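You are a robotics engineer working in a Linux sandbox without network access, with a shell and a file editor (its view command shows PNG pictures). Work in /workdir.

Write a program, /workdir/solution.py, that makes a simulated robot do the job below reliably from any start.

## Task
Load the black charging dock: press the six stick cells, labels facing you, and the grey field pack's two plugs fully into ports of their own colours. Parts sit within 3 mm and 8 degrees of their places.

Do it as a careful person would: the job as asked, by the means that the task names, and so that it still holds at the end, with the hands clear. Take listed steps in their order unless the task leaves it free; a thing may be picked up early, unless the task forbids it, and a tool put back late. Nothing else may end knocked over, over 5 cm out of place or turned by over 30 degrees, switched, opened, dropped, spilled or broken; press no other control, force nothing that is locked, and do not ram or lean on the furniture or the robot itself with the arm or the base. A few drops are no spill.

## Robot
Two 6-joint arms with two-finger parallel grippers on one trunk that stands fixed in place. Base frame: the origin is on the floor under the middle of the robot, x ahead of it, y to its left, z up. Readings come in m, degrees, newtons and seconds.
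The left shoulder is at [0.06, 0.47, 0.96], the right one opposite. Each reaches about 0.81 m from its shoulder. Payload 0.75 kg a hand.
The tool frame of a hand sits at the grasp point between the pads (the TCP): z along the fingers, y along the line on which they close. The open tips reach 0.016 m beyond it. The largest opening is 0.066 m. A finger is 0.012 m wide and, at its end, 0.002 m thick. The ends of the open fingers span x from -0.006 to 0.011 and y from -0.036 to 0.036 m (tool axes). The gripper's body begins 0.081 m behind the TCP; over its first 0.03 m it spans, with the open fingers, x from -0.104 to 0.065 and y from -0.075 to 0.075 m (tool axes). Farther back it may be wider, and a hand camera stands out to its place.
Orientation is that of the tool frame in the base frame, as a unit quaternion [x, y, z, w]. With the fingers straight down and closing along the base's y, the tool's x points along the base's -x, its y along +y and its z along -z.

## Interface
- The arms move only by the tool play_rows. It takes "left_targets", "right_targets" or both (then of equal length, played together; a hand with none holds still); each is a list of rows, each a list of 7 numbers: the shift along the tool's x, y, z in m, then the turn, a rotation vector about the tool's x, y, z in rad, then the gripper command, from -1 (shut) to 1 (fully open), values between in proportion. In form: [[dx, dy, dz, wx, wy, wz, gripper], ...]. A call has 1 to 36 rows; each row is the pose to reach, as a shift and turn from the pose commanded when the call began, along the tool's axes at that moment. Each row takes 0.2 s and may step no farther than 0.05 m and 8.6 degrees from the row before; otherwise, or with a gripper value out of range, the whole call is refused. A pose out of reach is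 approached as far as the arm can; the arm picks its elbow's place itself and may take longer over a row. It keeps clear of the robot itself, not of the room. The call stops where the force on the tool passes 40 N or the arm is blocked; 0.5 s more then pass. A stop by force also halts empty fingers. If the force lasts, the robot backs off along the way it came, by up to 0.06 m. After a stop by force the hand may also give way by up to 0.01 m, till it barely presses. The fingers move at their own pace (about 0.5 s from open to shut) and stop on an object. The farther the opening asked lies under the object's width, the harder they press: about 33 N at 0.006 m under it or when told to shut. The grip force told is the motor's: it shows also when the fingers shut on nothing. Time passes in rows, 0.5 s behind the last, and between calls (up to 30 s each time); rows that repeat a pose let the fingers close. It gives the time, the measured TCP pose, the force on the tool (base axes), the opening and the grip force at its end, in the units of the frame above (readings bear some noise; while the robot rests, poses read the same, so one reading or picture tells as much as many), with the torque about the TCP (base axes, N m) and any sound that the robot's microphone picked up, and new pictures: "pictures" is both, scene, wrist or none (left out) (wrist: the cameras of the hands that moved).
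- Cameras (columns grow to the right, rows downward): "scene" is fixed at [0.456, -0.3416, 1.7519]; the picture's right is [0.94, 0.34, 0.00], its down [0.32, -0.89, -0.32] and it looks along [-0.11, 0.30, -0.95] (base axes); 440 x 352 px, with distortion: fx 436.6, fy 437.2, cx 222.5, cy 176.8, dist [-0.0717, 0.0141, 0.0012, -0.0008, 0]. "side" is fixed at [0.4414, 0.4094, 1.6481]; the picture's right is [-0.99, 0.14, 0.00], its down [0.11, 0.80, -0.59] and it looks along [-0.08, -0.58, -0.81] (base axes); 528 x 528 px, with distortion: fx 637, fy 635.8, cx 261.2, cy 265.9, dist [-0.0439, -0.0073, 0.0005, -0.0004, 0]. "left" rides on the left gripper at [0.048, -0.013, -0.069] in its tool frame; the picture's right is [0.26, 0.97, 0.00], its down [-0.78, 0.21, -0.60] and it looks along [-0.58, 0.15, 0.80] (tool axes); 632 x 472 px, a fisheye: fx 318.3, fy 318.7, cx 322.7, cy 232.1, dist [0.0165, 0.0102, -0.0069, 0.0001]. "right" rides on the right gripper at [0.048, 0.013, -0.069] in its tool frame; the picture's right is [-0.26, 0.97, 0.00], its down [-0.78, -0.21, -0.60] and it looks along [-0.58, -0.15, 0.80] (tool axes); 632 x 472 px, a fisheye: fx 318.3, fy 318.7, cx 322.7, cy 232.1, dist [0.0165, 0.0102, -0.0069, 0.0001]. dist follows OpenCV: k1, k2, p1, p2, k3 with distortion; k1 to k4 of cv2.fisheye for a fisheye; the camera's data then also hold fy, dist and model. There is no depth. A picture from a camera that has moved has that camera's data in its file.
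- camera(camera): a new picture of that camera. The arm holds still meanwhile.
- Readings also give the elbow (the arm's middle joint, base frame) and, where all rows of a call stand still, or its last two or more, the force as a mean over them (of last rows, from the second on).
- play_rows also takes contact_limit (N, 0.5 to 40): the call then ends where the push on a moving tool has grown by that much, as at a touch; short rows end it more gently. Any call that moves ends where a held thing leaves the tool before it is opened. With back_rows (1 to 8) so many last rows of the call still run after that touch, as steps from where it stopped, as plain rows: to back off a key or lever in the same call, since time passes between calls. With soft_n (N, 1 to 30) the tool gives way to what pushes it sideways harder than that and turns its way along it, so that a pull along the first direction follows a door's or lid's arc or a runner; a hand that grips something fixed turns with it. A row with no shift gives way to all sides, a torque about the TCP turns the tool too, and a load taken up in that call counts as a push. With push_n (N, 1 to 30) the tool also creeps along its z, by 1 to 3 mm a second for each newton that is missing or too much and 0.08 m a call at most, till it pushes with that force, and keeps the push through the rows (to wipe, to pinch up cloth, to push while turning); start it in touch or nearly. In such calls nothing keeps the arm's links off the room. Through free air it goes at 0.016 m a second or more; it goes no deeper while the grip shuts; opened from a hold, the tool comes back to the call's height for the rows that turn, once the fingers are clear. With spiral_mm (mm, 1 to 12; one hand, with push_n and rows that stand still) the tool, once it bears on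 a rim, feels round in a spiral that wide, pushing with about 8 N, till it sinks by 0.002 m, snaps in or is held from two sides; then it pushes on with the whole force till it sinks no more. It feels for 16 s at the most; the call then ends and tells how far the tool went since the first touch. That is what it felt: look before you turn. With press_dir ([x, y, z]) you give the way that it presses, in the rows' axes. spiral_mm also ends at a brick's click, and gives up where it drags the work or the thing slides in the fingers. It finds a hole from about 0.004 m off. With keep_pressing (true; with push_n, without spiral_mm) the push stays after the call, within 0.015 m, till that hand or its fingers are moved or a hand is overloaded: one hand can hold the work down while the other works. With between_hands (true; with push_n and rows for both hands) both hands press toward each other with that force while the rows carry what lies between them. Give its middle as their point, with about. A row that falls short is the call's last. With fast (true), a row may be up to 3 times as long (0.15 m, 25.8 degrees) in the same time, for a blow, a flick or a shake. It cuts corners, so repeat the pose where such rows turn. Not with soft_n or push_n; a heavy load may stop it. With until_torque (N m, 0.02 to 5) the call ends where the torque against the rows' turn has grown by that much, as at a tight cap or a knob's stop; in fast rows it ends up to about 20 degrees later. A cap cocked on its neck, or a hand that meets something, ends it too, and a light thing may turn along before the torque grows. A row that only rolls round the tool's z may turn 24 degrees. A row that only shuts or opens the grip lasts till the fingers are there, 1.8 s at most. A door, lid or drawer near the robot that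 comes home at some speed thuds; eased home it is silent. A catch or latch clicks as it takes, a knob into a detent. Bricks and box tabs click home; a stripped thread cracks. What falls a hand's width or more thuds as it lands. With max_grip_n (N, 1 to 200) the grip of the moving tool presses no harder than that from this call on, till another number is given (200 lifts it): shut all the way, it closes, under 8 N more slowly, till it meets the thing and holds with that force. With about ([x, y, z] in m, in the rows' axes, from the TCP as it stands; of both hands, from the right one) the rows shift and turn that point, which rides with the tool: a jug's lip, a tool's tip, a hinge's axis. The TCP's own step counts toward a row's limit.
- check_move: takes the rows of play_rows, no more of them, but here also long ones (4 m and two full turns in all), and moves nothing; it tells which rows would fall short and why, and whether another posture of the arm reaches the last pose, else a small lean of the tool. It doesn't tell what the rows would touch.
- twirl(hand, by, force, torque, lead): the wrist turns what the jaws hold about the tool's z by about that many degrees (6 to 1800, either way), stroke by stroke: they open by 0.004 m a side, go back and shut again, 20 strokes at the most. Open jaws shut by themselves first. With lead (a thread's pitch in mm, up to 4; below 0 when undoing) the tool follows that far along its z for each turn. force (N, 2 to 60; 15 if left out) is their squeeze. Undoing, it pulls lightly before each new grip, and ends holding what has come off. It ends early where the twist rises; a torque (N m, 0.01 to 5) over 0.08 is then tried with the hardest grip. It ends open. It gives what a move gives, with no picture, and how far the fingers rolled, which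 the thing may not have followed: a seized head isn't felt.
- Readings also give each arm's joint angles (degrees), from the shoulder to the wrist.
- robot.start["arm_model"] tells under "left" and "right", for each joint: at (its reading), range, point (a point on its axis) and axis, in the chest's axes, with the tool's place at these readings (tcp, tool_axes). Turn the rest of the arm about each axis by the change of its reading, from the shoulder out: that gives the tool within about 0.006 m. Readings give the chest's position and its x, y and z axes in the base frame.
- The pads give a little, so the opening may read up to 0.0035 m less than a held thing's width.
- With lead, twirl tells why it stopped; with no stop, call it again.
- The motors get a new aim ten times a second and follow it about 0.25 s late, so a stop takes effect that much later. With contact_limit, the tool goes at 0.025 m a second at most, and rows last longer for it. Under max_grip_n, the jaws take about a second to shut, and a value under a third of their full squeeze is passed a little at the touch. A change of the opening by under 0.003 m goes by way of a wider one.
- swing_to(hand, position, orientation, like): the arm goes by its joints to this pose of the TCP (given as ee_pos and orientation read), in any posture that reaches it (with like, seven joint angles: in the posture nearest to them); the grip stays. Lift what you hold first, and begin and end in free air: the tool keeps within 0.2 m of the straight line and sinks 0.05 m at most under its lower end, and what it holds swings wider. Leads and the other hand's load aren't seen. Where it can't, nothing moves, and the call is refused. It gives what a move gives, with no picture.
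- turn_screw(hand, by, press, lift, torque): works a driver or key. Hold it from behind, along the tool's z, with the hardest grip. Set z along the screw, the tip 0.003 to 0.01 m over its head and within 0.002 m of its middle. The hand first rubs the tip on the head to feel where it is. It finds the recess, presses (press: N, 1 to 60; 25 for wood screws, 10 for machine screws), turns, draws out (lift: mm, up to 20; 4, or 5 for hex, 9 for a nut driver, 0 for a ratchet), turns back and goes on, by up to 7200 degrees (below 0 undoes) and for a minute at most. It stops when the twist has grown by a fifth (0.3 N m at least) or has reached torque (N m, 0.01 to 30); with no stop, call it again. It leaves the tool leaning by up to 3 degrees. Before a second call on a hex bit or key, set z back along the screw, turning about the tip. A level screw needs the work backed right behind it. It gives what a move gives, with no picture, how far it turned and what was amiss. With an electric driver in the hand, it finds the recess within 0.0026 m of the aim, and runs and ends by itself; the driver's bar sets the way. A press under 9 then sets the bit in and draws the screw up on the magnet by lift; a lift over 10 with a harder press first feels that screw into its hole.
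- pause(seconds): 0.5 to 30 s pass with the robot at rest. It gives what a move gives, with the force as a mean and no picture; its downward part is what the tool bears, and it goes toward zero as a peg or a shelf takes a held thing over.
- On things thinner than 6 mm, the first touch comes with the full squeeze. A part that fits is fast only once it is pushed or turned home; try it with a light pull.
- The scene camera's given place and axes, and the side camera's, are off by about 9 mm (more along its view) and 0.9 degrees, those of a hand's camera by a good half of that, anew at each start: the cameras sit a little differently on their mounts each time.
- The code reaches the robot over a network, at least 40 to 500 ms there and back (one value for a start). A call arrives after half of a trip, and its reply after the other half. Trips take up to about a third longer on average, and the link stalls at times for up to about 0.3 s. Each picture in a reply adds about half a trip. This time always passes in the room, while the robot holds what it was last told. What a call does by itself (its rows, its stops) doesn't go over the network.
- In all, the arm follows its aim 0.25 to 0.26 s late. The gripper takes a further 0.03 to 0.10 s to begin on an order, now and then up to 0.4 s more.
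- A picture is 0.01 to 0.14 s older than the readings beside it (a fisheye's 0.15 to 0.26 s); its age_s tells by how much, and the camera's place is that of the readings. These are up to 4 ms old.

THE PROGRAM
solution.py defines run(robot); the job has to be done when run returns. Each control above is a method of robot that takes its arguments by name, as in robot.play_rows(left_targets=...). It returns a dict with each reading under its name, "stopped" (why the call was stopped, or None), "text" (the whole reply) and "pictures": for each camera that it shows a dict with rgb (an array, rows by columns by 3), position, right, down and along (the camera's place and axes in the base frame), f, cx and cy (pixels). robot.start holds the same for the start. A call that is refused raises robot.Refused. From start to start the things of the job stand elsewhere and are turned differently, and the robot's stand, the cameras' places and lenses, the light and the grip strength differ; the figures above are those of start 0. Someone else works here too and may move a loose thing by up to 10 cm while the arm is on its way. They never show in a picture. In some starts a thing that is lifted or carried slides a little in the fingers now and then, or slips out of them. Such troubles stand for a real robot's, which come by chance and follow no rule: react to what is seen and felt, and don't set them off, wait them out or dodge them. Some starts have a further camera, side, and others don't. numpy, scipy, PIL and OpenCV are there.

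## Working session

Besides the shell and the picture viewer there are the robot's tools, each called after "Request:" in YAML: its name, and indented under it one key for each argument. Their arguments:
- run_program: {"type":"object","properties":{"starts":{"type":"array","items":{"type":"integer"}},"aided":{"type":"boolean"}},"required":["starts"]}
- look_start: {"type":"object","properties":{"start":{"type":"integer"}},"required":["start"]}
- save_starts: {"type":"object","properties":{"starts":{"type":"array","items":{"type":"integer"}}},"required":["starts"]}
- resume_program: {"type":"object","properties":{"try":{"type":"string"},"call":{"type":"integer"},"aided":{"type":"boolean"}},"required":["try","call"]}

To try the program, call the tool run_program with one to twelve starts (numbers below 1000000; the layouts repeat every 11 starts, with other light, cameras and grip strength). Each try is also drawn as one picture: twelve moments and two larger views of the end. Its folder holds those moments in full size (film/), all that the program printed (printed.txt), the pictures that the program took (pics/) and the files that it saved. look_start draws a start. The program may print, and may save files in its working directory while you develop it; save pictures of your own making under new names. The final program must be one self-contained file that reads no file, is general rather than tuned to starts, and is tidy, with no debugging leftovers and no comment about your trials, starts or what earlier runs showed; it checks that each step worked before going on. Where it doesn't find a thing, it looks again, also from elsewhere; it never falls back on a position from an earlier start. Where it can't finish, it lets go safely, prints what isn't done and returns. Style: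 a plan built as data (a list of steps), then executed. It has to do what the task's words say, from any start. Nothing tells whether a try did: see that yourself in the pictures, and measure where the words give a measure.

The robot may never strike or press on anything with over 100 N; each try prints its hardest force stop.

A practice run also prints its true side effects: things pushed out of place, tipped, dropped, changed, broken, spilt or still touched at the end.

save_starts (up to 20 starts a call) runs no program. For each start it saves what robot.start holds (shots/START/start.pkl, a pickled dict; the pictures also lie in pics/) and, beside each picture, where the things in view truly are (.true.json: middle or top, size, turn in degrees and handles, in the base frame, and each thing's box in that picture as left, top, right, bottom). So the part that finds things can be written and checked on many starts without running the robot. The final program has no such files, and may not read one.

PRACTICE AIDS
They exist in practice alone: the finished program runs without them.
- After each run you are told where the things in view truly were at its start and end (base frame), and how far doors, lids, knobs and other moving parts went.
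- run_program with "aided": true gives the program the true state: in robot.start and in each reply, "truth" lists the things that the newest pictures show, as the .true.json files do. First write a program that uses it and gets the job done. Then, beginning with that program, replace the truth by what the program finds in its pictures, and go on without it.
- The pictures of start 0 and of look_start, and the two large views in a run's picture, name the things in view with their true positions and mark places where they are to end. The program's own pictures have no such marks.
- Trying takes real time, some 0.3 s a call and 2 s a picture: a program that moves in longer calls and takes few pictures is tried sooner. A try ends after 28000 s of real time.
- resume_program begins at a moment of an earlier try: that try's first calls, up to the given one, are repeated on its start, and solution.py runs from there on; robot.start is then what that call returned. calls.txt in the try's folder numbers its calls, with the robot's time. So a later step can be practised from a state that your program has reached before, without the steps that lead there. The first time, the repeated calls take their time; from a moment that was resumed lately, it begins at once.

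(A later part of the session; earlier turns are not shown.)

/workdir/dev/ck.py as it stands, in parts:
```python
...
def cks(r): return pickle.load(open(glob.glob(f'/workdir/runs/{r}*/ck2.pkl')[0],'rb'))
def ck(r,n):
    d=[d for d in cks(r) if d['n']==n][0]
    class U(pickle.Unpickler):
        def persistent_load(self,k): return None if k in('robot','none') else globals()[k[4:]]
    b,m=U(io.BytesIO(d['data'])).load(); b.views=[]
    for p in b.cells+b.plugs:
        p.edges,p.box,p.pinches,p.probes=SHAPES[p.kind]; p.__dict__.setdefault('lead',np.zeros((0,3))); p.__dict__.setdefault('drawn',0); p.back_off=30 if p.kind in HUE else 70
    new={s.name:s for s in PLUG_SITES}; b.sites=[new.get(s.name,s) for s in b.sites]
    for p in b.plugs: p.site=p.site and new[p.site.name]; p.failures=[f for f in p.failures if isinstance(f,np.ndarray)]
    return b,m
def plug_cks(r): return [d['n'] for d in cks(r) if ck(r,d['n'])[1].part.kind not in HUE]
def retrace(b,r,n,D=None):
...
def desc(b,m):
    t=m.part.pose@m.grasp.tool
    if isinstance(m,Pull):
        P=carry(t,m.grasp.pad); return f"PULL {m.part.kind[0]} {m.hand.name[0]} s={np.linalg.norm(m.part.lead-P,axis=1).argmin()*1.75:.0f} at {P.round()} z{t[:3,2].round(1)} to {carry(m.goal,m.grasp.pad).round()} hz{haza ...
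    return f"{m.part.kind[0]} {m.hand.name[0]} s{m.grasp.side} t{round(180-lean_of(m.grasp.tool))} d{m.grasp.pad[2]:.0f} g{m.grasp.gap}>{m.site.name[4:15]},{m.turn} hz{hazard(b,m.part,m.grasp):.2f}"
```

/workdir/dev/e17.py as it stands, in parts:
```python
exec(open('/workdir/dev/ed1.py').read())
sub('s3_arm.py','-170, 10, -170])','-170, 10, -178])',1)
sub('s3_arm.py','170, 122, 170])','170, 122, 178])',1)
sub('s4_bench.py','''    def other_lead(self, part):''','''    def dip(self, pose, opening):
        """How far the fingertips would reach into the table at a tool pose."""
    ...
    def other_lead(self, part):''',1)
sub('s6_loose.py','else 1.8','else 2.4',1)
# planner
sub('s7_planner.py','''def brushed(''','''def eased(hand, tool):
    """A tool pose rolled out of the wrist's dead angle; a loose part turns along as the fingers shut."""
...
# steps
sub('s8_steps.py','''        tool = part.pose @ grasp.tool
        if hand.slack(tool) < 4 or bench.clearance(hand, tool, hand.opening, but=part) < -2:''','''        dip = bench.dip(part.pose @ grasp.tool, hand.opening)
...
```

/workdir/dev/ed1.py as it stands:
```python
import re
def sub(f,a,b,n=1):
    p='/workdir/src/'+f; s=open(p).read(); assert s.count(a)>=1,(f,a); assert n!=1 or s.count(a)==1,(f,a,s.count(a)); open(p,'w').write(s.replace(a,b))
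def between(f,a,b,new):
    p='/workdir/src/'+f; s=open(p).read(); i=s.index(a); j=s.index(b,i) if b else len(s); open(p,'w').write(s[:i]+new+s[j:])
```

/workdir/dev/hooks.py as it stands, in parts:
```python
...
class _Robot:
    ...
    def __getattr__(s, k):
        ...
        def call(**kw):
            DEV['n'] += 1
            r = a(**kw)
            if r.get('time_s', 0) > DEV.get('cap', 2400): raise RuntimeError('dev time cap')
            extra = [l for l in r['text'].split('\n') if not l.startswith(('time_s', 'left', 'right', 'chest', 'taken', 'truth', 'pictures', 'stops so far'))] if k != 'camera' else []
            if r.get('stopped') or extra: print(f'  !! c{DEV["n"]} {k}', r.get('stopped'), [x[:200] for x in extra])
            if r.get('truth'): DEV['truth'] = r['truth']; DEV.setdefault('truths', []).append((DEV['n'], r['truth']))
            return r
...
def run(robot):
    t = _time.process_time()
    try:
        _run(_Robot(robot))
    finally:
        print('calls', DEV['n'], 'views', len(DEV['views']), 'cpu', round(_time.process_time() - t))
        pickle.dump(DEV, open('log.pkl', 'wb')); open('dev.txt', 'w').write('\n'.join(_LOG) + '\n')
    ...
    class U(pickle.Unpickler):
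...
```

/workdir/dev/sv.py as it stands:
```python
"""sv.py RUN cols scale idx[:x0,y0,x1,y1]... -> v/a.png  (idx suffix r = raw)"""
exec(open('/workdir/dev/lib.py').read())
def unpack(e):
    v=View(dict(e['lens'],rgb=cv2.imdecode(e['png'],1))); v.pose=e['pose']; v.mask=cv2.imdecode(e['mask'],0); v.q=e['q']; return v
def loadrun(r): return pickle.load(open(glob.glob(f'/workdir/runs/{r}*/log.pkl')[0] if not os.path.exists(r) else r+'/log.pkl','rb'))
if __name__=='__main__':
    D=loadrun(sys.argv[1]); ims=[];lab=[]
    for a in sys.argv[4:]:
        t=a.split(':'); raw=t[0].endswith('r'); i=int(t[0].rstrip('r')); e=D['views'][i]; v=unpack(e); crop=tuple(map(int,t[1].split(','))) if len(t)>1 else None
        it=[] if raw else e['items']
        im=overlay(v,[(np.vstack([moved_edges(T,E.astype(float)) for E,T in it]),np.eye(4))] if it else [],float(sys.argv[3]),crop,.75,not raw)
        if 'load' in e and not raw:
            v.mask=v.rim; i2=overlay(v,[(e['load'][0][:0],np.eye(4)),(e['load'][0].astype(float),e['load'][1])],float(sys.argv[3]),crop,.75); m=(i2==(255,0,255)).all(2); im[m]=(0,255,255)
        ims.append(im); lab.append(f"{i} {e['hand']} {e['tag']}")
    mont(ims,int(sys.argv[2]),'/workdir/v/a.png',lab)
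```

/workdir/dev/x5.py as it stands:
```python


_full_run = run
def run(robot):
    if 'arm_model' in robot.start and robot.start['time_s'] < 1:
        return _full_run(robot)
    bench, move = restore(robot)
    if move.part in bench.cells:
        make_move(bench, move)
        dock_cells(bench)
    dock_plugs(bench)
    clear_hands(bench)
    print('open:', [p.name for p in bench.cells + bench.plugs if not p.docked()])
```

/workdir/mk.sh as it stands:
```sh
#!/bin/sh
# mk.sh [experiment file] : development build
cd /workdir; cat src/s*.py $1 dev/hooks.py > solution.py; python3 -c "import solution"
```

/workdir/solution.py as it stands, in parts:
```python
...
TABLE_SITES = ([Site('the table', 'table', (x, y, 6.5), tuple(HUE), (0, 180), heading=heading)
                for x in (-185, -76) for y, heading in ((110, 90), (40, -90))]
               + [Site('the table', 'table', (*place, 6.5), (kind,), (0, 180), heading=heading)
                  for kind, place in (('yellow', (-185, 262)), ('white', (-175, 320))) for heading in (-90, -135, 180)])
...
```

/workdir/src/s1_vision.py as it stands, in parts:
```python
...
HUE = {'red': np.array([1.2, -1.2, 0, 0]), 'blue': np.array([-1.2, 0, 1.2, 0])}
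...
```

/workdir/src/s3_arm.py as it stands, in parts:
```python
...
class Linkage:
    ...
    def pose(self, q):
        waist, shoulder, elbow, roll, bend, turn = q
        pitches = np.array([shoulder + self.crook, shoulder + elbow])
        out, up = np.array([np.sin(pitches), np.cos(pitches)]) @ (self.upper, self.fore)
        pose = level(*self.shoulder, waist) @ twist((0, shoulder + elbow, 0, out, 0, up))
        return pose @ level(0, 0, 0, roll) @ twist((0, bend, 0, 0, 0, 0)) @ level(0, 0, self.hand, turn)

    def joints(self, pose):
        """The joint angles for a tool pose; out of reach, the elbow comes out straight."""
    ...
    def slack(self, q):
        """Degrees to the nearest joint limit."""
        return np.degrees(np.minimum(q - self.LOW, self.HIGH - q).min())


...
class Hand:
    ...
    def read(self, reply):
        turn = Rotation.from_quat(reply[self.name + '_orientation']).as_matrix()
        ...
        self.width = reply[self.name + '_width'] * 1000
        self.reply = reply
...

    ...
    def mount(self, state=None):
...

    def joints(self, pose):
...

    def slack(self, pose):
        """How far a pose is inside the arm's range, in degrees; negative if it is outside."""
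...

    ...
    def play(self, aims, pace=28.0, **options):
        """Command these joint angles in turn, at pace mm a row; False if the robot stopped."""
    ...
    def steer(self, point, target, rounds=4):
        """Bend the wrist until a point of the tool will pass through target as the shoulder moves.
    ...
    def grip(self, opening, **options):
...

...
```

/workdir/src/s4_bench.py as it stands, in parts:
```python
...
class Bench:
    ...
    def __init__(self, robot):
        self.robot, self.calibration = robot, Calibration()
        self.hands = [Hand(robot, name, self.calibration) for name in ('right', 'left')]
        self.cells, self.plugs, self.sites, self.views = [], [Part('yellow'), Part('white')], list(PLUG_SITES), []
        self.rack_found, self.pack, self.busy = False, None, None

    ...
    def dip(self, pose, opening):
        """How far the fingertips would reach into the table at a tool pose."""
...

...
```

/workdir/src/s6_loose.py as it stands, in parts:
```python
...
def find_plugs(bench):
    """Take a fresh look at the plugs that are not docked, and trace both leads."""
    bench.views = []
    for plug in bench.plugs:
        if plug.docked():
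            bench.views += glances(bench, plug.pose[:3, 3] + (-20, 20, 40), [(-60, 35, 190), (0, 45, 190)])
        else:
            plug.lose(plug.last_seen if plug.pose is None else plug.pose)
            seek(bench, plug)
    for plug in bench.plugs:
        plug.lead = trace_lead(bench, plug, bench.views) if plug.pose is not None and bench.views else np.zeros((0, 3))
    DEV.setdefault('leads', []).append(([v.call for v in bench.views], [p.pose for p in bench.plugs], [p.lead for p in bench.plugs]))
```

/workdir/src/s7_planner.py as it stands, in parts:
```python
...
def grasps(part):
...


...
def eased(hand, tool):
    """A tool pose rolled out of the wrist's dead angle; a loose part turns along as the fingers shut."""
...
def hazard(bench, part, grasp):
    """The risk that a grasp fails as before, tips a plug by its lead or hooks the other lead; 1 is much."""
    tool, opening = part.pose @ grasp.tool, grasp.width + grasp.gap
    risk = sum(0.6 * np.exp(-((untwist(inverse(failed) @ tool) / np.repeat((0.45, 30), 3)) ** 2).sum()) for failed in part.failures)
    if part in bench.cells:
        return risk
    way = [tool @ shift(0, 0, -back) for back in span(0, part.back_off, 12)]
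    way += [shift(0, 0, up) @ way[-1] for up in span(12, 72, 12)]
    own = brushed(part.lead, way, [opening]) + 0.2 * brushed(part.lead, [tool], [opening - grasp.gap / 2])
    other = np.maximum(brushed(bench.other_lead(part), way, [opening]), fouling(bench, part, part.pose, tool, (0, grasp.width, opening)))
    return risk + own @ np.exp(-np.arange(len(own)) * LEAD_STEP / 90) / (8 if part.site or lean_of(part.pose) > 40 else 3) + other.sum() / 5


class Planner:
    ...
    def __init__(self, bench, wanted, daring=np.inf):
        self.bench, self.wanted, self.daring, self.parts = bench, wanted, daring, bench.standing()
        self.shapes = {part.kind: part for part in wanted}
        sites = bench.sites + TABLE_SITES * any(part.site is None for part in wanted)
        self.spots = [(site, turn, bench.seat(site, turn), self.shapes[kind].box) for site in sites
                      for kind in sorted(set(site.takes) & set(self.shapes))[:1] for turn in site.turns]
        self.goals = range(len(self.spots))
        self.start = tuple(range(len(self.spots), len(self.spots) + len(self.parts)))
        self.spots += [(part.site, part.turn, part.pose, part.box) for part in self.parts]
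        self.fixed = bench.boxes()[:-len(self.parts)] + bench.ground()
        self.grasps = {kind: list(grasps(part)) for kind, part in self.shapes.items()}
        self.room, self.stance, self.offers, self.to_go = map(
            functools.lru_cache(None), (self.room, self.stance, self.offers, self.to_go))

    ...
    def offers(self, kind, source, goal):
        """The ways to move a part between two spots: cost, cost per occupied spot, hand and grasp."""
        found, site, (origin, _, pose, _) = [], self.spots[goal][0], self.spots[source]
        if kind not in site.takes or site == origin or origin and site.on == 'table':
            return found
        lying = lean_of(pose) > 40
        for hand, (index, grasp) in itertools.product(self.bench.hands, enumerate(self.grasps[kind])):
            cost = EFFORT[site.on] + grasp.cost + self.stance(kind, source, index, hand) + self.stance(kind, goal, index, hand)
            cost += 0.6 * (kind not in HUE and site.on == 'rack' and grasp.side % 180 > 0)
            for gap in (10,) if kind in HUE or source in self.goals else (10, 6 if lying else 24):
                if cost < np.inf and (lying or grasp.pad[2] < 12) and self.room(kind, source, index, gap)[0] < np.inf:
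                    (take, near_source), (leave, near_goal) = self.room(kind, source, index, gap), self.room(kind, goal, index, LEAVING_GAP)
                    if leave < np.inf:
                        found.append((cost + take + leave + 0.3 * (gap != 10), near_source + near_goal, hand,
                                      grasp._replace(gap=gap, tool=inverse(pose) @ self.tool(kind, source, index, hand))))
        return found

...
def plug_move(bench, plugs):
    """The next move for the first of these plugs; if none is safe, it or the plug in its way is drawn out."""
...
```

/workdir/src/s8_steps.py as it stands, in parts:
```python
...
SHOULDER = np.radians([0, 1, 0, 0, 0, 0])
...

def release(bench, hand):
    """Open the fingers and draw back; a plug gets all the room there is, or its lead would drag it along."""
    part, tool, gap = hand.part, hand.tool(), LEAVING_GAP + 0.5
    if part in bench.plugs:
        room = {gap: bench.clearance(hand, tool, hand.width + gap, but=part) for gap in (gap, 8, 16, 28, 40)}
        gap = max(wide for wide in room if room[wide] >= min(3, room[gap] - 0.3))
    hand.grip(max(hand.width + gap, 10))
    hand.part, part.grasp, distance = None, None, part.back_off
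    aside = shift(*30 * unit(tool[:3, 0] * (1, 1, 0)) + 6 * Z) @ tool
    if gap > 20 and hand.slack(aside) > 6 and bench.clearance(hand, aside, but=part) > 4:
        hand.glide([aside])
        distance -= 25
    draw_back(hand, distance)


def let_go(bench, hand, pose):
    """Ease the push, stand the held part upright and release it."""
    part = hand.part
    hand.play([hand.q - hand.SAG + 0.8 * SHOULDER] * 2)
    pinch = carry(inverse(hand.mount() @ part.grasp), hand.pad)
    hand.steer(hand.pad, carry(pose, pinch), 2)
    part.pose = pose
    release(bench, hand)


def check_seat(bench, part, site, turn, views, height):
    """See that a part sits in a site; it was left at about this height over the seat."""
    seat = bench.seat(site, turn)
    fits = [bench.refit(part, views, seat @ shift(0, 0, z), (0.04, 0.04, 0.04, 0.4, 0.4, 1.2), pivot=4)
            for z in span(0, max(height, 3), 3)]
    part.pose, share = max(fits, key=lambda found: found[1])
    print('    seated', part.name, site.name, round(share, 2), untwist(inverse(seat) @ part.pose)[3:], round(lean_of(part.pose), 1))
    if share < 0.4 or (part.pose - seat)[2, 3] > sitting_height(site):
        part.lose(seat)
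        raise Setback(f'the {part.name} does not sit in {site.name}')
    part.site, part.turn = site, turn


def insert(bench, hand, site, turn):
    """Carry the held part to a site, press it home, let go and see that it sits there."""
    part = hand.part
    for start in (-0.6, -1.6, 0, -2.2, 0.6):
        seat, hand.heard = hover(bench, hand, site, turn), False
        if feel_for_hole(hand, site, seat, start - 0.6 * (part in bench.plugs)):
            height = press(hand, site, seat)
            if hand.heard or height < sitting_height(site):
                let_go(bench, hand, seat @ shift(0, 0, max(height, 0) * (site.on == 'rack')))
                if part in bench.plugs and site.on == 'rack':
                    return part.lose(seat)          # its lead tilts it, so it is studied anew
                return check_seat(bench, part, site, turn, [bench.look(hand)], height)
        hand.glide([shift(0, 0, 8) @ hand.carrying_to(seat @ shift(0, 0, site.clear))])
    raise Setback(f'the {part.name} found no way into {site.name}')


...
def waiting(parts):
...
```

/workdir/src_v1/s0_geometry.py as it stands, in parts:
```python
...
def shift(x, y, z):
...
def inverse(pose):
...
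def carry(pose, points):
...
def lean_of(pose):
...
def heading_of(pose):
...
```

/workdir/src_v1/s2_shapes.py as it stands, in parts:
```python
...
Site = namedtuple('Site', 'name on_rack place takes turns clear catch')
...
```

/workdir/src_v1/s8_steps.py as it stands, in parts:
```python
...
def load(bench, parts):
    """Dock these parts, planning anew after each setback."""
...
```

```bash
cd /workdir && cat > dev/e17b.py <<'EOF'
exec(open('/workdir/dev/ed1.py').read())
sub('s8_steps.py','''def release(bench, hand):
    """Open the fingers and draw back; a plug gets all the room there is, or its lead would drag it along."""''','''def release(bench, hand, latched=False):
    """Open the fingers and draw back; a loose plug gets all the room there is, or its lead would drag it along."""''')
sub('s8_steps.py','''    if part in bench.plugs:
        room = {''','''    if part in bench.plugs and not latched:
        room = {''')
between('s8_steps.py','def let_go(','def check_seat(','''def straighten(hand, pose):
    """Ease the push and stand the held part upright at a pose."""
    hand.play([hand.q - hand.SAG + 0.8 * SHOULDER] * 2)
    pinch = carry(inverse(hand.mount() @ hand.part.grasp), hand.pad)
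    hand.steer(hand.pad, carry(pose, pinch), 2)


''')
sub('s8_steps.py','''                let_go(bench, hand, seat @ shift(0, 0, max(height, 0) * (site.on == 'rack')))
''','''                part.pose = seat @ shift(0, 0, max(height, 0) * (site.on == 'rack'))
                straighten(hand, part.pose)
                release(bench, hand, site.on == 'dock')
''')
sub('s8_steps.py',"    hand.grip(max(hand.width + gap, 10))","    hand.grip(max(hand.width, 5.5) + gap)")
EOF
python dev/e17b.py && cat > dev/q6.py <<'EOF'
"""q6.py RUN... : plug_move on every plug checkpoint"""
exec(open('/workdir/dev/ck.py').read())
import builtins; _p=print
def print(*a,**k):
    if a and a[0]!='plan': _p(*a,**k)
old=pickle.load(open('/workdir/dev/leads.pkl','rb'))
for r in sys.argv[1:]:
    for n in plug_cks(r):
        b,m=ck(r,n); t=time.time()
        if r<'016':
            if (r,n) not in old: continue
            for p,l in zip(b.plugs,old[r,n]): p.lead=l
        for p in b.plugs: p.drawn=min(p.drawn,1); p.failures=[]
        W=waiting(b.plugs); ms=plug_move(b,W)
        print(r,n,[(p.kind[0],p.pose[:3,3].round().astype(int).tolist(),round(lean_of(p.pose))) for p in W],round(time.time()-t),[desc(b,m) for m in ms],flush=True)
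EOF
(python dev/q6.py 016_start33 016_start34 016_start36 016_start39 > v/o1.txt 2>&1 & python dev/q6.py 016_start40 016_start42 016_start37 014_start24 012_start8 014_start32 > v/o2.txt 2>&1; wait); cat v/o1.txt v/o2.txt | cut -c1-220
```

```text
016_start33 334 [('y', [-97, 240, -1], 0), ('w', [-97, 273, -1], 2)] 2 ['y r s0 t40 d10 g10>wide spare ,0 hz0.00']
016_start33 398 [('y', [-136, 182, 20], 16), ('w', [-94, 272, -1], 4)] 0 ['y r s0 t55 d10 g10>yellow port,0 hz0.00']
016_start33 514 [('w', [-48, 235, 1], 54)] 8 ['PULL w l s=38 at [-84. 210.  36.] z[ 0.5 -0.2 -0.9] to [-170.  296.   40.] hz0.88']
016_start33 578 [('w', [-123, 274, 1], 70)] 6 ['w l s0 t55 d10 g10>white port,0 hz0.00']
016_start34 322 [('y', [-98, 240, 0], 1), ('w', [-67, 230, 0], 2)] 13 ['PULL w l s=14 at [-68. 230.  36.] z[-0.4 -0.7 -0.6] to [-186.  340.   39.] hz0.13']
016_start34 360 [('y', [-98, 240, 0], 1), ('w', [-164, 333, 3], 91)] 4 ['y l s90 t15 d10 g24>wide spare ,0 hz0.21']
016_start34 457 [('y', [-146, 246, 1], 16), ('w', [-164, 333, 3], 91)] 5 ['y l s90 t25 d10 g24>wide spare ,180 hz0.00']
016_start34 530 [('y', [-125, 225, 24], 0), ('w', [-164, 333, 4], 90)] 5 ['y l s270 t15 d10 g24>yellow port,0 hz0.17']
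016_start34 594 [('w', [-163, 334, 4], 91)] 7 ['w l s0 t55 d15 g10>white port,0 hz0.00']
016_start34 631 [('w', [-190, 320, 5], 73)] 6 ['w l s180 t55 d15 g6>white port,180 hz0.05']
016_start34 662 [('w', [-168, 337, 3], 60)] 7 ['w l s0 t55 d15 g10>white port,0 hz0.00']
016_start36 321 [('y', [-97, 240, 0], 0), ('w', [-95, 274, -1], 1)] 3 ['y r s0 t30 d10 g10>wide spare ,0 hz0.00']
016_start36 375 [('y', [-108, 214, 4], 46), ('w', [-76, 269, -1], 10)] 10 ['PULL y r s=35 at [-105.  179.   50.] z[ 0.5  0.2 -0.9] to [-180.  276.   54.] hz0.00']
016_start36 426 [('y', [-133, 241, 5], 74), ('w', [-77, 261, -1], 8)] 16 ['PULL y l s=46 at [-159.  284.   41.] z[ 0.7 -0.3 -0.6] to [-188.  319.   45.] hz0.01']
016_start36 476 [('y', [-133, 241, 4], 73), ('w', [-132, 371, -1], 60)] 17 ['PULL y l s=46 at [-159.  284.   41.] z[ 0.7 -0.3 -0.6] to [-190.  311.   46.] hz0.02']
016_start36 514 [('y', [-138, 273, 1], 52), ('w', [-133, 371, -1], 59)] 12 ['PULL y l s=38 at [-164.  298.   51.] z[ 0.7 -0.3 -0.6] to [-199.  298.   55.] hz0.00']
016_start36 557 [('y', [-139, 273, 1], 51), ('w', [-171, 349, 9], 93)] 14 ['PULL y l s=38 at [-163.  298.   51.] z[ 0.7 -0.3 -0.6] to [-196.  317.   55.] hz0.00']
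016_start36 600 [('y', [-137, 257, 2], 72), ('w', [-172, 349, 9], 92)] 18 ['PULL y l s=14 at [-175.  272.   16.] z[ 0.2 -0.1 -1. ] to [-210.  291.   35.] hz0.04']
016_start36 639 [('y', [-146, 272, 2], 51), ('w', [-171, 349, 9], 93)] 7 ['y r s90 t20 d10 g10>wide spare ,0 hz1.22']
016_start36 679 [('y', [-138, 259, 2], 70), ('w', [-171, 349, 8], 92)] 16 ['PULL y l s=14 at [-173.  278.   17.] z[ 0.1 -0.1 -1. ] to [-209.  293.   35.] hz0.02']
016_start39 278 [('y', [-98, 240, 0], 0), ('w', [-165, 159, 0], 9)] 6 ['y l s0 t30 d10 g10>wide spare ,0 hz0.00']
016_start39 333 [('y', [-137, 182, 18], 13), ('w', [-164, 158, 0], 8)] 2 ['y l s0 t55 d10 g10>yellow port,0 hz0.00']
016_start39 397 [('w', [-165, 158, 1], 51)] 7 ['w l s0 t35 d15 g10>white port,0 hz0.49']
016_start39 460 [('w', [-136, 217, 19], 13)] 3 ['w l s90 t35 d10 g10>white port,180 hz0.01']
016_start40 319 [('y', [-96, 240, 0], 0), ('w', [-177, 190, 0], 12)] 5 ['y l s0 t20 d10 g10>wide spare ,0 hz0.00']
016_start40 371 [('y', [-137, 182, 18], 13), ('w', [-177, 191, 0], 12)] 2 ['y l s0 t55 d10 g10>yellow port,0 hz0.00']
016_start40 426 [('w', [-177, 188, 2], 47)] 8 ['w l s270 t45 d10 g10>white port,0 hz0.00']
016_start42 324 [('y', [-96, 240, 0], 0), ('w', [-47, 181, 0], 0)] 4 ['y l s0 t30 d10 g10>wide spare ,0 hz0.79']
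016_start42 395 [('y', [-137, 179, 24], 37), ('w', [-47, 180, 0], 1)] 4 ['y l s0 t25 d10 g10>wide spare ,0 hz0.00']
016_start42 446 [('y', [-136, 181, 20], 18), ('w', [-47, 180, 0], 0)] 1 ['y r s0 t55 d10 g10>yellow port,0 hz0.00']
016_start42 510 [('w', [-46, 170, 4], 58)] 8 ['PULL w l s=42 at [-49. 132.  22.] z[ 0.5 -0.2 -0.9] to [-178.  290.   35.] hz0.00']
016_start42 568 [('w', [-157, 258, 10], 107)] 15 ['PULL w r s=56 at [-179.  223.   35.] z[ 0.1  0.5 -0.9] to [-169.  288.   37.] hz0.01']
016_start42 603 [('w', [-136, 304, 5], 94)] 6 ['w l s0 t55 d15 g10>white port,0 hz1.39']
016_start42 634 [('w', [-138, 302, 3], 90)] 7 ['w l s180 t55 d15 g10>white port,180 hz1.27']
016_start42 662 [('w', [-147, 304, 3], 91)] 7 ['w l s0 t55 d15 g10>white port,0 hz0.33']
016_start42 685 [('w', [-147, 304, 3], 91)] 7 ['w l s180 t55 d15 g10>white port,180 hz0.34']
016_start42 708 [('w', [-147, 304, 3], 91)] 7 ['w l s180 t55 d15 g10>white port,180 hz0.32']
016_start42 731 [('w', [-147, 304, 3], 91)] 7 ['w l s0 t55 d15 g10>white port,0 hz0.40']
016_start37 315 [('y', [-97, 240, 0], 5), ('w', [-97, 273, 0], 1)] 5 ['y l s0 t45 d10 g10>yellow port,0 hz0.00']
014_start24 319 [('y', [-265, 172, -14], 55), ('w', [-95, 245, 2], 35)] 6 ['y l s270 t50 d10 g6>yellow port,0 hz0.00']
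014_start24 416 [('y', [-177, 142, 7], 54)] 7 ['y l s180 t45 d10 g10>wide spare ,180 hz0.00']
014_start24 459 [('y', [-136, 182, 17], 1)] 1 ['y l s270 t15 d10 g24>yellow port,0 hz1.44']
014_start24 477 [('y', [-136, 182, 17], 1)] 1 ['y l s270 t15 d10 g24>yellow port,0 hz1.35']
012_start8 274 [('y', [-68, 198, 1], 32), ('w', [-201, 195, 1], 14)] 4 ['y r s180 t40 d10 g24>wide spare ,180 hz0.00']
012_start8 359 [('y', [-64, 171, 2], 19), ('w', [-201, 195, 0], 14)] 6 ['y r s90 t35 d10 g10>wide spare ,0 hz0.00']
012_start8 427 [('y', [-64, 171, 2], 19)] 5 ['y r s90 t35 d10 g10>wide spare ,0 hz0.00']
012_start8 475 [('y', [-136, 182, 20], 10)] 2 ['y r s0 t55 d10 g10>yellow port,0 hz0.00']
014_start32 309 [('y', [-97, 240, 0], 1), ('w', [-97, 274, -1], 3)] 13 ['PULL w l s=14 at [-97. 273.  36.] z[-0.4 -0.7 -0.6] to [-170.  349.   39.] hz0.04']
014_start32 379 [('y', [-83, 248, 1], 15), ('w', [-130, 213, 27], 21)] 11 ['PULL y l s=28 at [-101.  251.   54.] z[ 0.2 -0.1 -1. ] to [-200.  274.   57.] hz0.01']
014_start32 415 [('y', [-78, 221, 1], 41), ('w', [-130, 214, 28], 21)] 14 ['PULL w l s=28 at [-123.  223.   75.] z[ 0.2 -0.4 -0.9] to [-164.  356.   52.] hz0.12']
014_start32 452 [('y', [-81, 222, 2], 41), ('w', [-130, 214, 28], 21)] 13 ['PULL w l s=28 at [-124.  224.   74.] z[ 0.2 -0.4 -0.9] to [-165.  356.   51.] hz0.14']
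014_start32 490 [('y', [-82, 222, 2], 42), ('w', [-130, 214, 28], 21)] 12 ['PULL w l s=28 at [-124.  224.   75.] z[ 0.3 -0.4 -0.9] to [-165.  357.   52.] hz0.42']
014_start32 528 [('y', [-82, 221, 2], 42), ('w', [-130, 214, 28], 21)] 13 ['PULL w l s=28 at [-124.  224.   75.] z[ 0.3 -0.4 -0.9] to [-165.  356.   52.] hz0.11']
```

```bash
cd /workdir && cat > dev/why2.py <<'EOF'
exec(open('/workdir/dev/ck.py').read())
np.set_printoptions(precision=0,suppress=True)
for a in sys.argv[1:]:
    r,c,k=a.split(':'); b,m=ck(r,int(c)); p=b.plugs[int(k)]; print(a)
    for g in grasps(p):
        tilt=round(180-lean_of(g.tool)); tool=p.pose@g.tool
        if b.dip(tool,g.width+6)<4 and (tilt%20==0 or tilt>50 or tilt==35):
            h=b.hands[1]; t=eased(h,tool)
            print('  s',g.side,'t',tilt,'d',g.pad[2],np.degrees(h.joints(tool)),[round(h.slack(x)) for x in (t,t@shift(0,0,-70),shift(0,0,30)@t)],'right',round(b.hands[0].slack(tool)),'hz',round(hazard(b,p,g),2))
EOF
python dev/why2.py 016_start36:476:0 016_start36:557:0 016_start36:600:0
```

```text
016_start36:476:0
  s 180 t 40 d 10.0 [ -44.   28.   94.  -43.   27. -159.] [17, 17, 13] right -5 hz 0.01
  s 180 t 55 d 10.0 [ -42.   34.   78.  -31.   50. -170.] [13, 12, 10] right -5 hz 0.39
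  s 180 t 55 d 15.0 [ -42.   34.   78.  -31.   51. -170.] [13, 12, 10] right -5 hz 0.35
  s 180 t 62 d 15.0 [ -41.   38.   69.  -29.   62. -173.] [13, 12, 11] right -6 hz 0.51
  s 180 t 70 d 15.0 [ -41.   45.   56.  -27.   76. -176.] [13, 11, 11] right -6 hz 0.66
  s 180 t 90 d 15.0 [-41.  69.  11. -29. 114. 175.] [-6, -6, -6] right -5 hz 0.84
  s 180 t 110 d 15.0 [-42.  73.  11. -32. 130. 174.] [-8, -12, -10] right -6 hz 0.74
016_start36:557:0
  s 0 t 0 d 10.0 [ -52.   21.  111.  112.    6. -118.] [-4, -3, -4] right -7 hz 0.0
  s 90 t 0 d 10.0 [-51.  21. 112. 117.   6. 147.] [-4, -3, -5] right -7 hz 1.28
  s 180 t 20 d 10.0 [-51.  24.  97.   8.  27. 167.] [13, 12, 12] right -5 hz 0.0
  s 180 t 35 d 10.0 [-50.  30.  80.   1.  51. 173.] [13, 13, 13] right -5 hz 0.0
  s 180 t 40 d 10.0 [-50.  33.  74.   0.  59. 174.] [13, 13, 13] right -5 hz 0.0
  s 180 t 55 d 10.0 [-49.  46.  50.  -2.  85. 175.] [13, 13, 13] right -5 hz 0.31
  s 270 t 0 d 10.0 [-52.  21. 112. 114.   7. -30.] [-3, -3, -4] right -7 hz 1.29
  s 180 t 35 d 15.0 [-50.  30.  80.   1.  52. 173.] [13, 13, 13] right -5 hz 0.0
  s 180 t 55 d 15.0 [-49.  46.  50.  -2.  86. 175.] [13, 13, 13] right -5 hz 0.28
  s 180 t 62 d 15.0 [-49.  56.  31.  -2. 102. 176.] [11, -6, 2] right -5 hz 0.5
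  s 180 t 70 d 15.0 [-48.  67.  11.  -3. 118. 175.] [-6, -6, -6] right -5 hz 0.65
  s 180 t 90 d 15.0 [-48.  71.  11.  -6. 134. 174.] [-12, -16, -15] right -5 hz 0.83
016_start36:600:0
  s 180 t 35 d 10.0 [-59.  29.  91.  39.  37. 115.] [27, 33, 30] right -5 hz 0.0
  s 180 t 40 d 10.0 [-58.  30.  87.  29.  41. 124.] [31, 38, 35] right -5 hz 0.0
  s 180 t 55 d 10.0 [-55.  35.  73.  11.  58. 141.] [32, 36, 33] right -5 hz 0.45
  s 180 t 35 d 15.0 [-60.  28.  92.  39.  37. 115.] [27, 34, 31] right -5 hz 0.0
  s 180 t 55 d 15.0 [-55.  35.  73.  11.  58. 141.] [32, 36, 34] right -5 hz 0.41
  s 180 t 62 d 15.0 [-53.  39.  64.   5.  68. 146.] [28, 32, 29] right -5 hz 0.58
  s 180 t 70 d 15.0 [-51.  45.  52.   0.  80. 149.] [22, 22, 23] right -5 hz 0.7
  s 180 t 90 d 15.0 [-48.  68.  11. -10. 116. 150.] [-6, -6, -6] right -5 hz 0.87
  s 180 t 110 d 15.0 [-45.  71.  11. -22. 130. 147.] [-8, -12, -10] right -5 hz 0.74
```

```bash
cd /workdir && cat > dev/e17c.py <<'EOF'
exec(open('/workdir/dev/ed1.py').read())
sub('s4_bench.py',"        self.rack_found, self.pack, self.busy = False, None, None","        self.rack_found, self.pack, self.busy, self.homes = False, None, None, {}")
sub('s6_loose.py','''    for plug in bench.plugs:
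        plug.lead =''','''    for plug in bench.plugs:
        if plug.pose is not None and lean_of(plug.pose) < 20 and plug.pose[2, 3] < 5:      # here its lead lets it stand
            turns = tuple(heading_of(plug.pose) + np.arange(-60, 61, 30))
            bench.homes.setdefault(plug.kind, Site('the table', 'table', (*plug.pose[:2, 3], 2), (plug.kind,), turns))
        plug.lead =''')
sub('s7_planner.py',"        sites = bench.sites + TABLE_SITES * any(part.site is None for part in wanted)",
"        sites = bench.sites + [*TABLE_SITES, *bench.homes.values()] * any(lean_of(part.pose) > 25 for part in wanted)")
sub('s7_planner.py',"lying = lean_of(pose) > 40","lying = lean_of(pose) > 35")
sub('s7_planner.py',"lean_of(part.pose) > 40","lean_of(part.pose) > 35")
s=open('/workdir/dev/ck.py').read()
s=s.replace("    return b,m\ndef plug","""    if not hasattr(b,'homes'):
        b.homes={}; first=[d for d in cks(r) if b'plug' in d['data']]
        for d in cks(r):
            b0,m0=U(io.BytesIO(d['data'])).load()
            if m0.part.kind not in HUE:
                b.homes={p.kind:Site('the table','table',(*p.pose[:2,3],2),(p.kind,),tuple(heading_of(p.pose)+np.arange(-60,61,30))) for p in b0.plugs if p.pose is not None and lean_of(p.pose)<20}; break
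    return b,m
def plug""").replace("def plug_cks(r): return [d['n'] for d in cks(r) if ck(r,d['n'])[1].part.kind not in HUE]","def plug_cks(r): return [d['n'] for d in cks(r) if ck(r,d['n'])[1].part.kind not in HUE]").replace("{m.turn} hz","{m.turn:.0f} hz")
open('/workdir/dev/ck.py','w').write(s)
s=open('/workdir/dev/hooks.py').read()
s=s.replace("    bench.views = []\n","    bench.views = []; bench.__dict__.setdefault('homes', {})\n").replace("round(_time.process_time() - t))","round(_time.process_time() - t), 'MB', __import__('resource').getrusage(0).ru_maxrss // 1024)")
open('/workdir/dev/hooks.py','w').write(s)
EOF
python dev/e17c.py && (python dev/q6.py 016_start36 > v/o1.txt 2>&1 & python dev/q6.py 016_start42 014_start32 > v/o2.txt 2>&1; wait); cat v/o1.txt v/o2.txt | cut -c1-220
```

```text
016_start36 321 [('y', [-97, 240, 0], 0), ('w', [-95, 274, -1], 1)] 2 ['y r s0 t30 d10 g10>wide spare ,0 hz0.00']
016_start36 375 [('y', [-108, 214, 4], 46), ('w', [-76, 269, -1], 10)] 10 ['PULL y r s=35 at [-105.  179.   50.] z[ 0.5  0.2 -0.9] to [-180.  276.   54.] hz0.00']
016_start36 426 [('y', [-133, 241, 5], 74), ('w', [-77, 261, -1], 8)] 17 ['PULL w r s=21 at [-77. 266.  42.] z[ 0.1  0.8 -0.6] to [-169.  364.   46.] hz0.06']
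016_start36 476 [('y', [-133, 241, 4], 73), ('w', [-132, 371, -1], 60)] 8 ['y l s180 t40 d10 g10>table,76 hz0.01']
016_start36 514 [('y', [-138, 273, 1], 52), ('w', [-133, 371, -1], 59)] 7 ['y l s180 t40 d10 g10>table,106 hz0.14']
016_start36 557 [('y', [-139, 273, 1], 51), ('w', [-171, 349, 9], 93)] 7 ['y l s180 t40 d10 g10>table,106 hz0.08']
016_start36 600 [('y', [-137, 257, 2], 72), ('w', [-172, 349, 9], 92)] 8 ['y l s180 t40 d10 g10>table,106 hz0.00']
016_start36 639 [('y', [-146, 272, 2], 51), ('w', [-171, 349, 9], 93)] 8 ['y l s180 t30 d10 g10>table,106 hz0.00']
016_start36 679 [('y', [-138, 259, 2], 70), ('w', [-171, 349, 8], 92)] 8 ['y l s180 t40 d10 g10>table,106 hz0.01']
016_start42 324 [('y', [-96, 240, 0], 0), ('w', [-47, 181, 0], 0)] 3 ['y l s0 t30 d10 g10>wide spare ,0 hz0.79']
016_start42 395 [('y', [-137, 179, 24], 37), ('w', [-47, 180, 0], 1)] 18 ['y l s0 t55 d10 g6>yellow port,0 hz0.00']
016_start42 446 [('y', [-136, 181, 20], 18), ('w', [-47, 180, 0], 0)] 1 ['y r s0 t55 d10 g10>yellow port,0 hz0.00']
016_start42 510 [('w', [-46, 170, 4], 58)] 9 ['PULL w l s=42 at [-49. 132.  22.] z[ 0.5 -0.2 -0.9] to [-178.  290.   35.] hz0.00']
016_start42 568 [('w', [-157, 258, 10], 107)] 14 ['PULL w r s=56 at [-179.  223.   35.] z[ 0.1  0.5 -0.9] to [-169.  288.   37.] hz0.01']
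016_start42 603 [('w', [-136, 304, 5], 94)] 7 ['w l s0 t55 d15 g10>white port,0 hz1.39']
016_start42 634 [('w', [-138, 302, 3], 90)] 5 ['w l s180 t55 d15 g10>white port,180 hz1.27']
016_start42 662 [('w', [-147, 304, 3], 91)] 8 ['w l s0 t55 d15 g10>white port,0 hz0.33']
016_start42 685 [('w', [-147, 304, 3], 91)] 8 ['w l s180 t55 d15 g10>white port,180 hz0.34']
016_start42 708 [('w', [-147, 304, 3], 91)] 8 ['w l s180 t55 d15 g10>white port,180 hz0.32']
016_start42 731 [('w', [-147, 304, 3], 91)] 6 ['w l s0 t55 d15 g10>white port,0 hz0.40']
014_start32 309 [('y', [-97, 240, 0], 1), ('w', [-97, 274, -1], 3)] 11 ['PULL w l s=14 at [-97. 273.  36.] z[-0.4 -0.7 -0.6] to [-170.  349.   39.] hz0.04']
014_start32 379 [('y', [-83, 248, 1], 15), ('w', [-130, 213, 27], 21)] 6 ['PULL y l s=28 at [-101.  251.   54.] z[ 0.2 -0.1 -1. ] to [-200.  274.   57.] hz0.01']
014_start32 415 [('y', [-78, 221, 1], 41), ('w', [-130, 214, 28], 21)] 18 ['PULL w l s=28 at [-123.  223.   75.] z[ 0.2 -0.4 -0.9] to [-164.  356.   52.] hz0.12']
014_start32 452 [('y', [-81, 222, 2], 41), ('w', [-130, 214, 28], 21)] 17 ['PULL w l s=28 at [-124.  224.   74.] z[ 0.2 -0.4 -0.9] to [-165.  356.   51.] hz0.14']
014_start32 490 [('y', [-82, 222, 2], 42), ('w', [-130, 214, 28], 21)] 15 ['PULL w l s=28 at [-124.  224.   75.] z[ 0.3 -0.4 -0.9] to [-165.  357.   52.] hz0.42']
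014_start32 528 [('y', [-82, 221, 2], 42), ('w', [-130, 214, 28], 21)] 16 ['PULL w l s=28 at [-124.  224.   75.] z[ 0.3 -0.4 -0.9] to [-165.  356.   52.] hz0.11']
```

```bash
cd /workdir && sed -i "s/DEV.get('cap', 2400)/DEV.get('cap', 2800)/" dev/hooks.py && ./mk.sh dev/x5.py && python -c "import importlib.util as u;s=u.spec_from_file_location('s','solution.py');m=u.module_from_spec(s);s.loader.exec_module(m);print('ok')" && sed -n '/^def release/,/^def free_hand/p' src/s8_steps.py
```

```text
ok
def release(bench, hand, latched=False):
    """Open the fingers and draw back; a loose plug gets all the room there is, or its lead would drag it along."""
    part, tool, gap = hand.part, hand.tool(), LEAVING_GAP + 0.5
    if part in bench.plugs and not latched:
        room = {gap: bench.clearance(hand, tool, hand.width + gap, but=part) for gap in (gap, 8, 16, 28, 40)}
        gap = max(wide for wide in room if room[wide] >= min(3, room[gap] - 0.3))
    hand.grip(max(hand.width, 5.5) + gap)
    hand.part, part.grasp, distance = None, None, part.back_off
    aside = shift(*30 * unit(tool[:3, 0] * (1, 1, 0)) + 6 * Z) @ tool
    if gap > 20 and hand.slack(aside) > 6 and bench.clearance(hand, aside, but=part) > 4:
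        hand.glide([aside])
        distance -= 25
    draw_back(hand, distance)


def straighten(hand, pose):
    """Ease the push and stand the held part upright at a pose."""
    hand.play([hand.q - hand.SAG + 0.8 * SHOULDER] * 2)
    pinch = carry(inverse(hand.mount() @ hand.part.grasp), hand.pad)
    hand.steer(hand.pad, carry(pose, pinch), 2)


def check_seat(bench, part, site, turn, views, height):
    """See that a part sits in a site; it was left at about this height over the seat."""
    seat = bench.seat(site, turn)
    fits = [bench.refit(part, views, seat @ shift(0, 0, z), (0.04, 0.04, 0.04, 0.4, 0.4, 1.2), pivot=4)
            for z in span(0, max(height, 3), 3)]
    part.pose, share = max(fits, key=lambda found: found[1])
    print('    seated', part.name, site.name, round(share, 2), untwist(inverse(seat) @ part.pose)[3:], round(lean_of(part.pose), 1))
    if share < 0.4 or (part.pose - seat)[2, 3] > sitting_height(site):
        part.lose(seat)
        raise Setback(f'the {part.name} does not sit in {site.name}')
    part.site, part.turn = site, turn


def insert(bench, hand, site, turn):
    """Carry the held part to a site, press it home, let go and see that it sits there."""
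    part = hand.part
    for start in (-0.6, -1.6, 0, -2.2, 0.6):
        seat, hand.heard = hover(bench, hand, site, turn), False
        if feel_for_hole(hand, site, seat, start - 0.6 * (part in bench.plugs)):
            height = press(hand, site, seat)
            if hand.heard or height < sitting_height(site):
                part.pose = seat @ shift(0, 0, max(height, 0) * (site.on == 'rack'))
                straighten(hand, part.pose)
                release(bench, hand, site.on == 'dock')
                if part in bench.plugs and site.on == 'rack':
                    return part.lose(seat)          # its lead tilts it, so it is studied anew
                return check_seat(bench, part, site, turn, [bench.look(hand)], height)
        hand.glide([shift(0, 0, 8) @ hand.carrying_to(seat @ shift(0, 0, site.clear))])
    raise Setback(f'the {part.name} found no way into {site.name}')


def let_fall(bench, hand):
    part, pose = hand.part, hand.load()
    release(bench, hand)
    part.lose(pose)
    hand.go([hand.raised(hand.q, 130)])


def lay_down(bench, hand, pose):
    """Bring the tool down to a pose just over the table and let go there."""
    bench.travel(hand, shift(0, 0, 20) @ pose)
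    hand.glide([pose])
    let_fall(bench, hand)


def resting_place(bench, hand):
    """A tool pose that holds its part just over a free piece of the table."""
    body = hand.part.box.moved(hand.mount() @ hand.part.grasp).skin(10)
    near = open_place(bench, hand.part, hand.load()[:3, 3])[:2] if hand.part in bench.plugs else (-185, 80)
    places = sorted(grid((-185, -160, -80), range(-60, 391, 15)), key=lambda place: np.linalg.norm(place - near))
    for place, tilt, heading in itertools.product(places, (10, 30), (0, -45, 45, -90, 90)):
        pose = tilted(heading, tilt)
        points = carry(pose, np.vstack([body, hand_points(round(hand.width))]))
        pose[:3, 3] = *place - carry(pose, body).mean(0)[:2], 3 - points[:, 2].min()
        if hand.slack(pose) > 10 and gaps(points + pose[:3, 3], bench.boxes() + bench.UNSEEN).min() > 15:
            return pose
    return hand.tool()


def free_hand(bench, hand):
```

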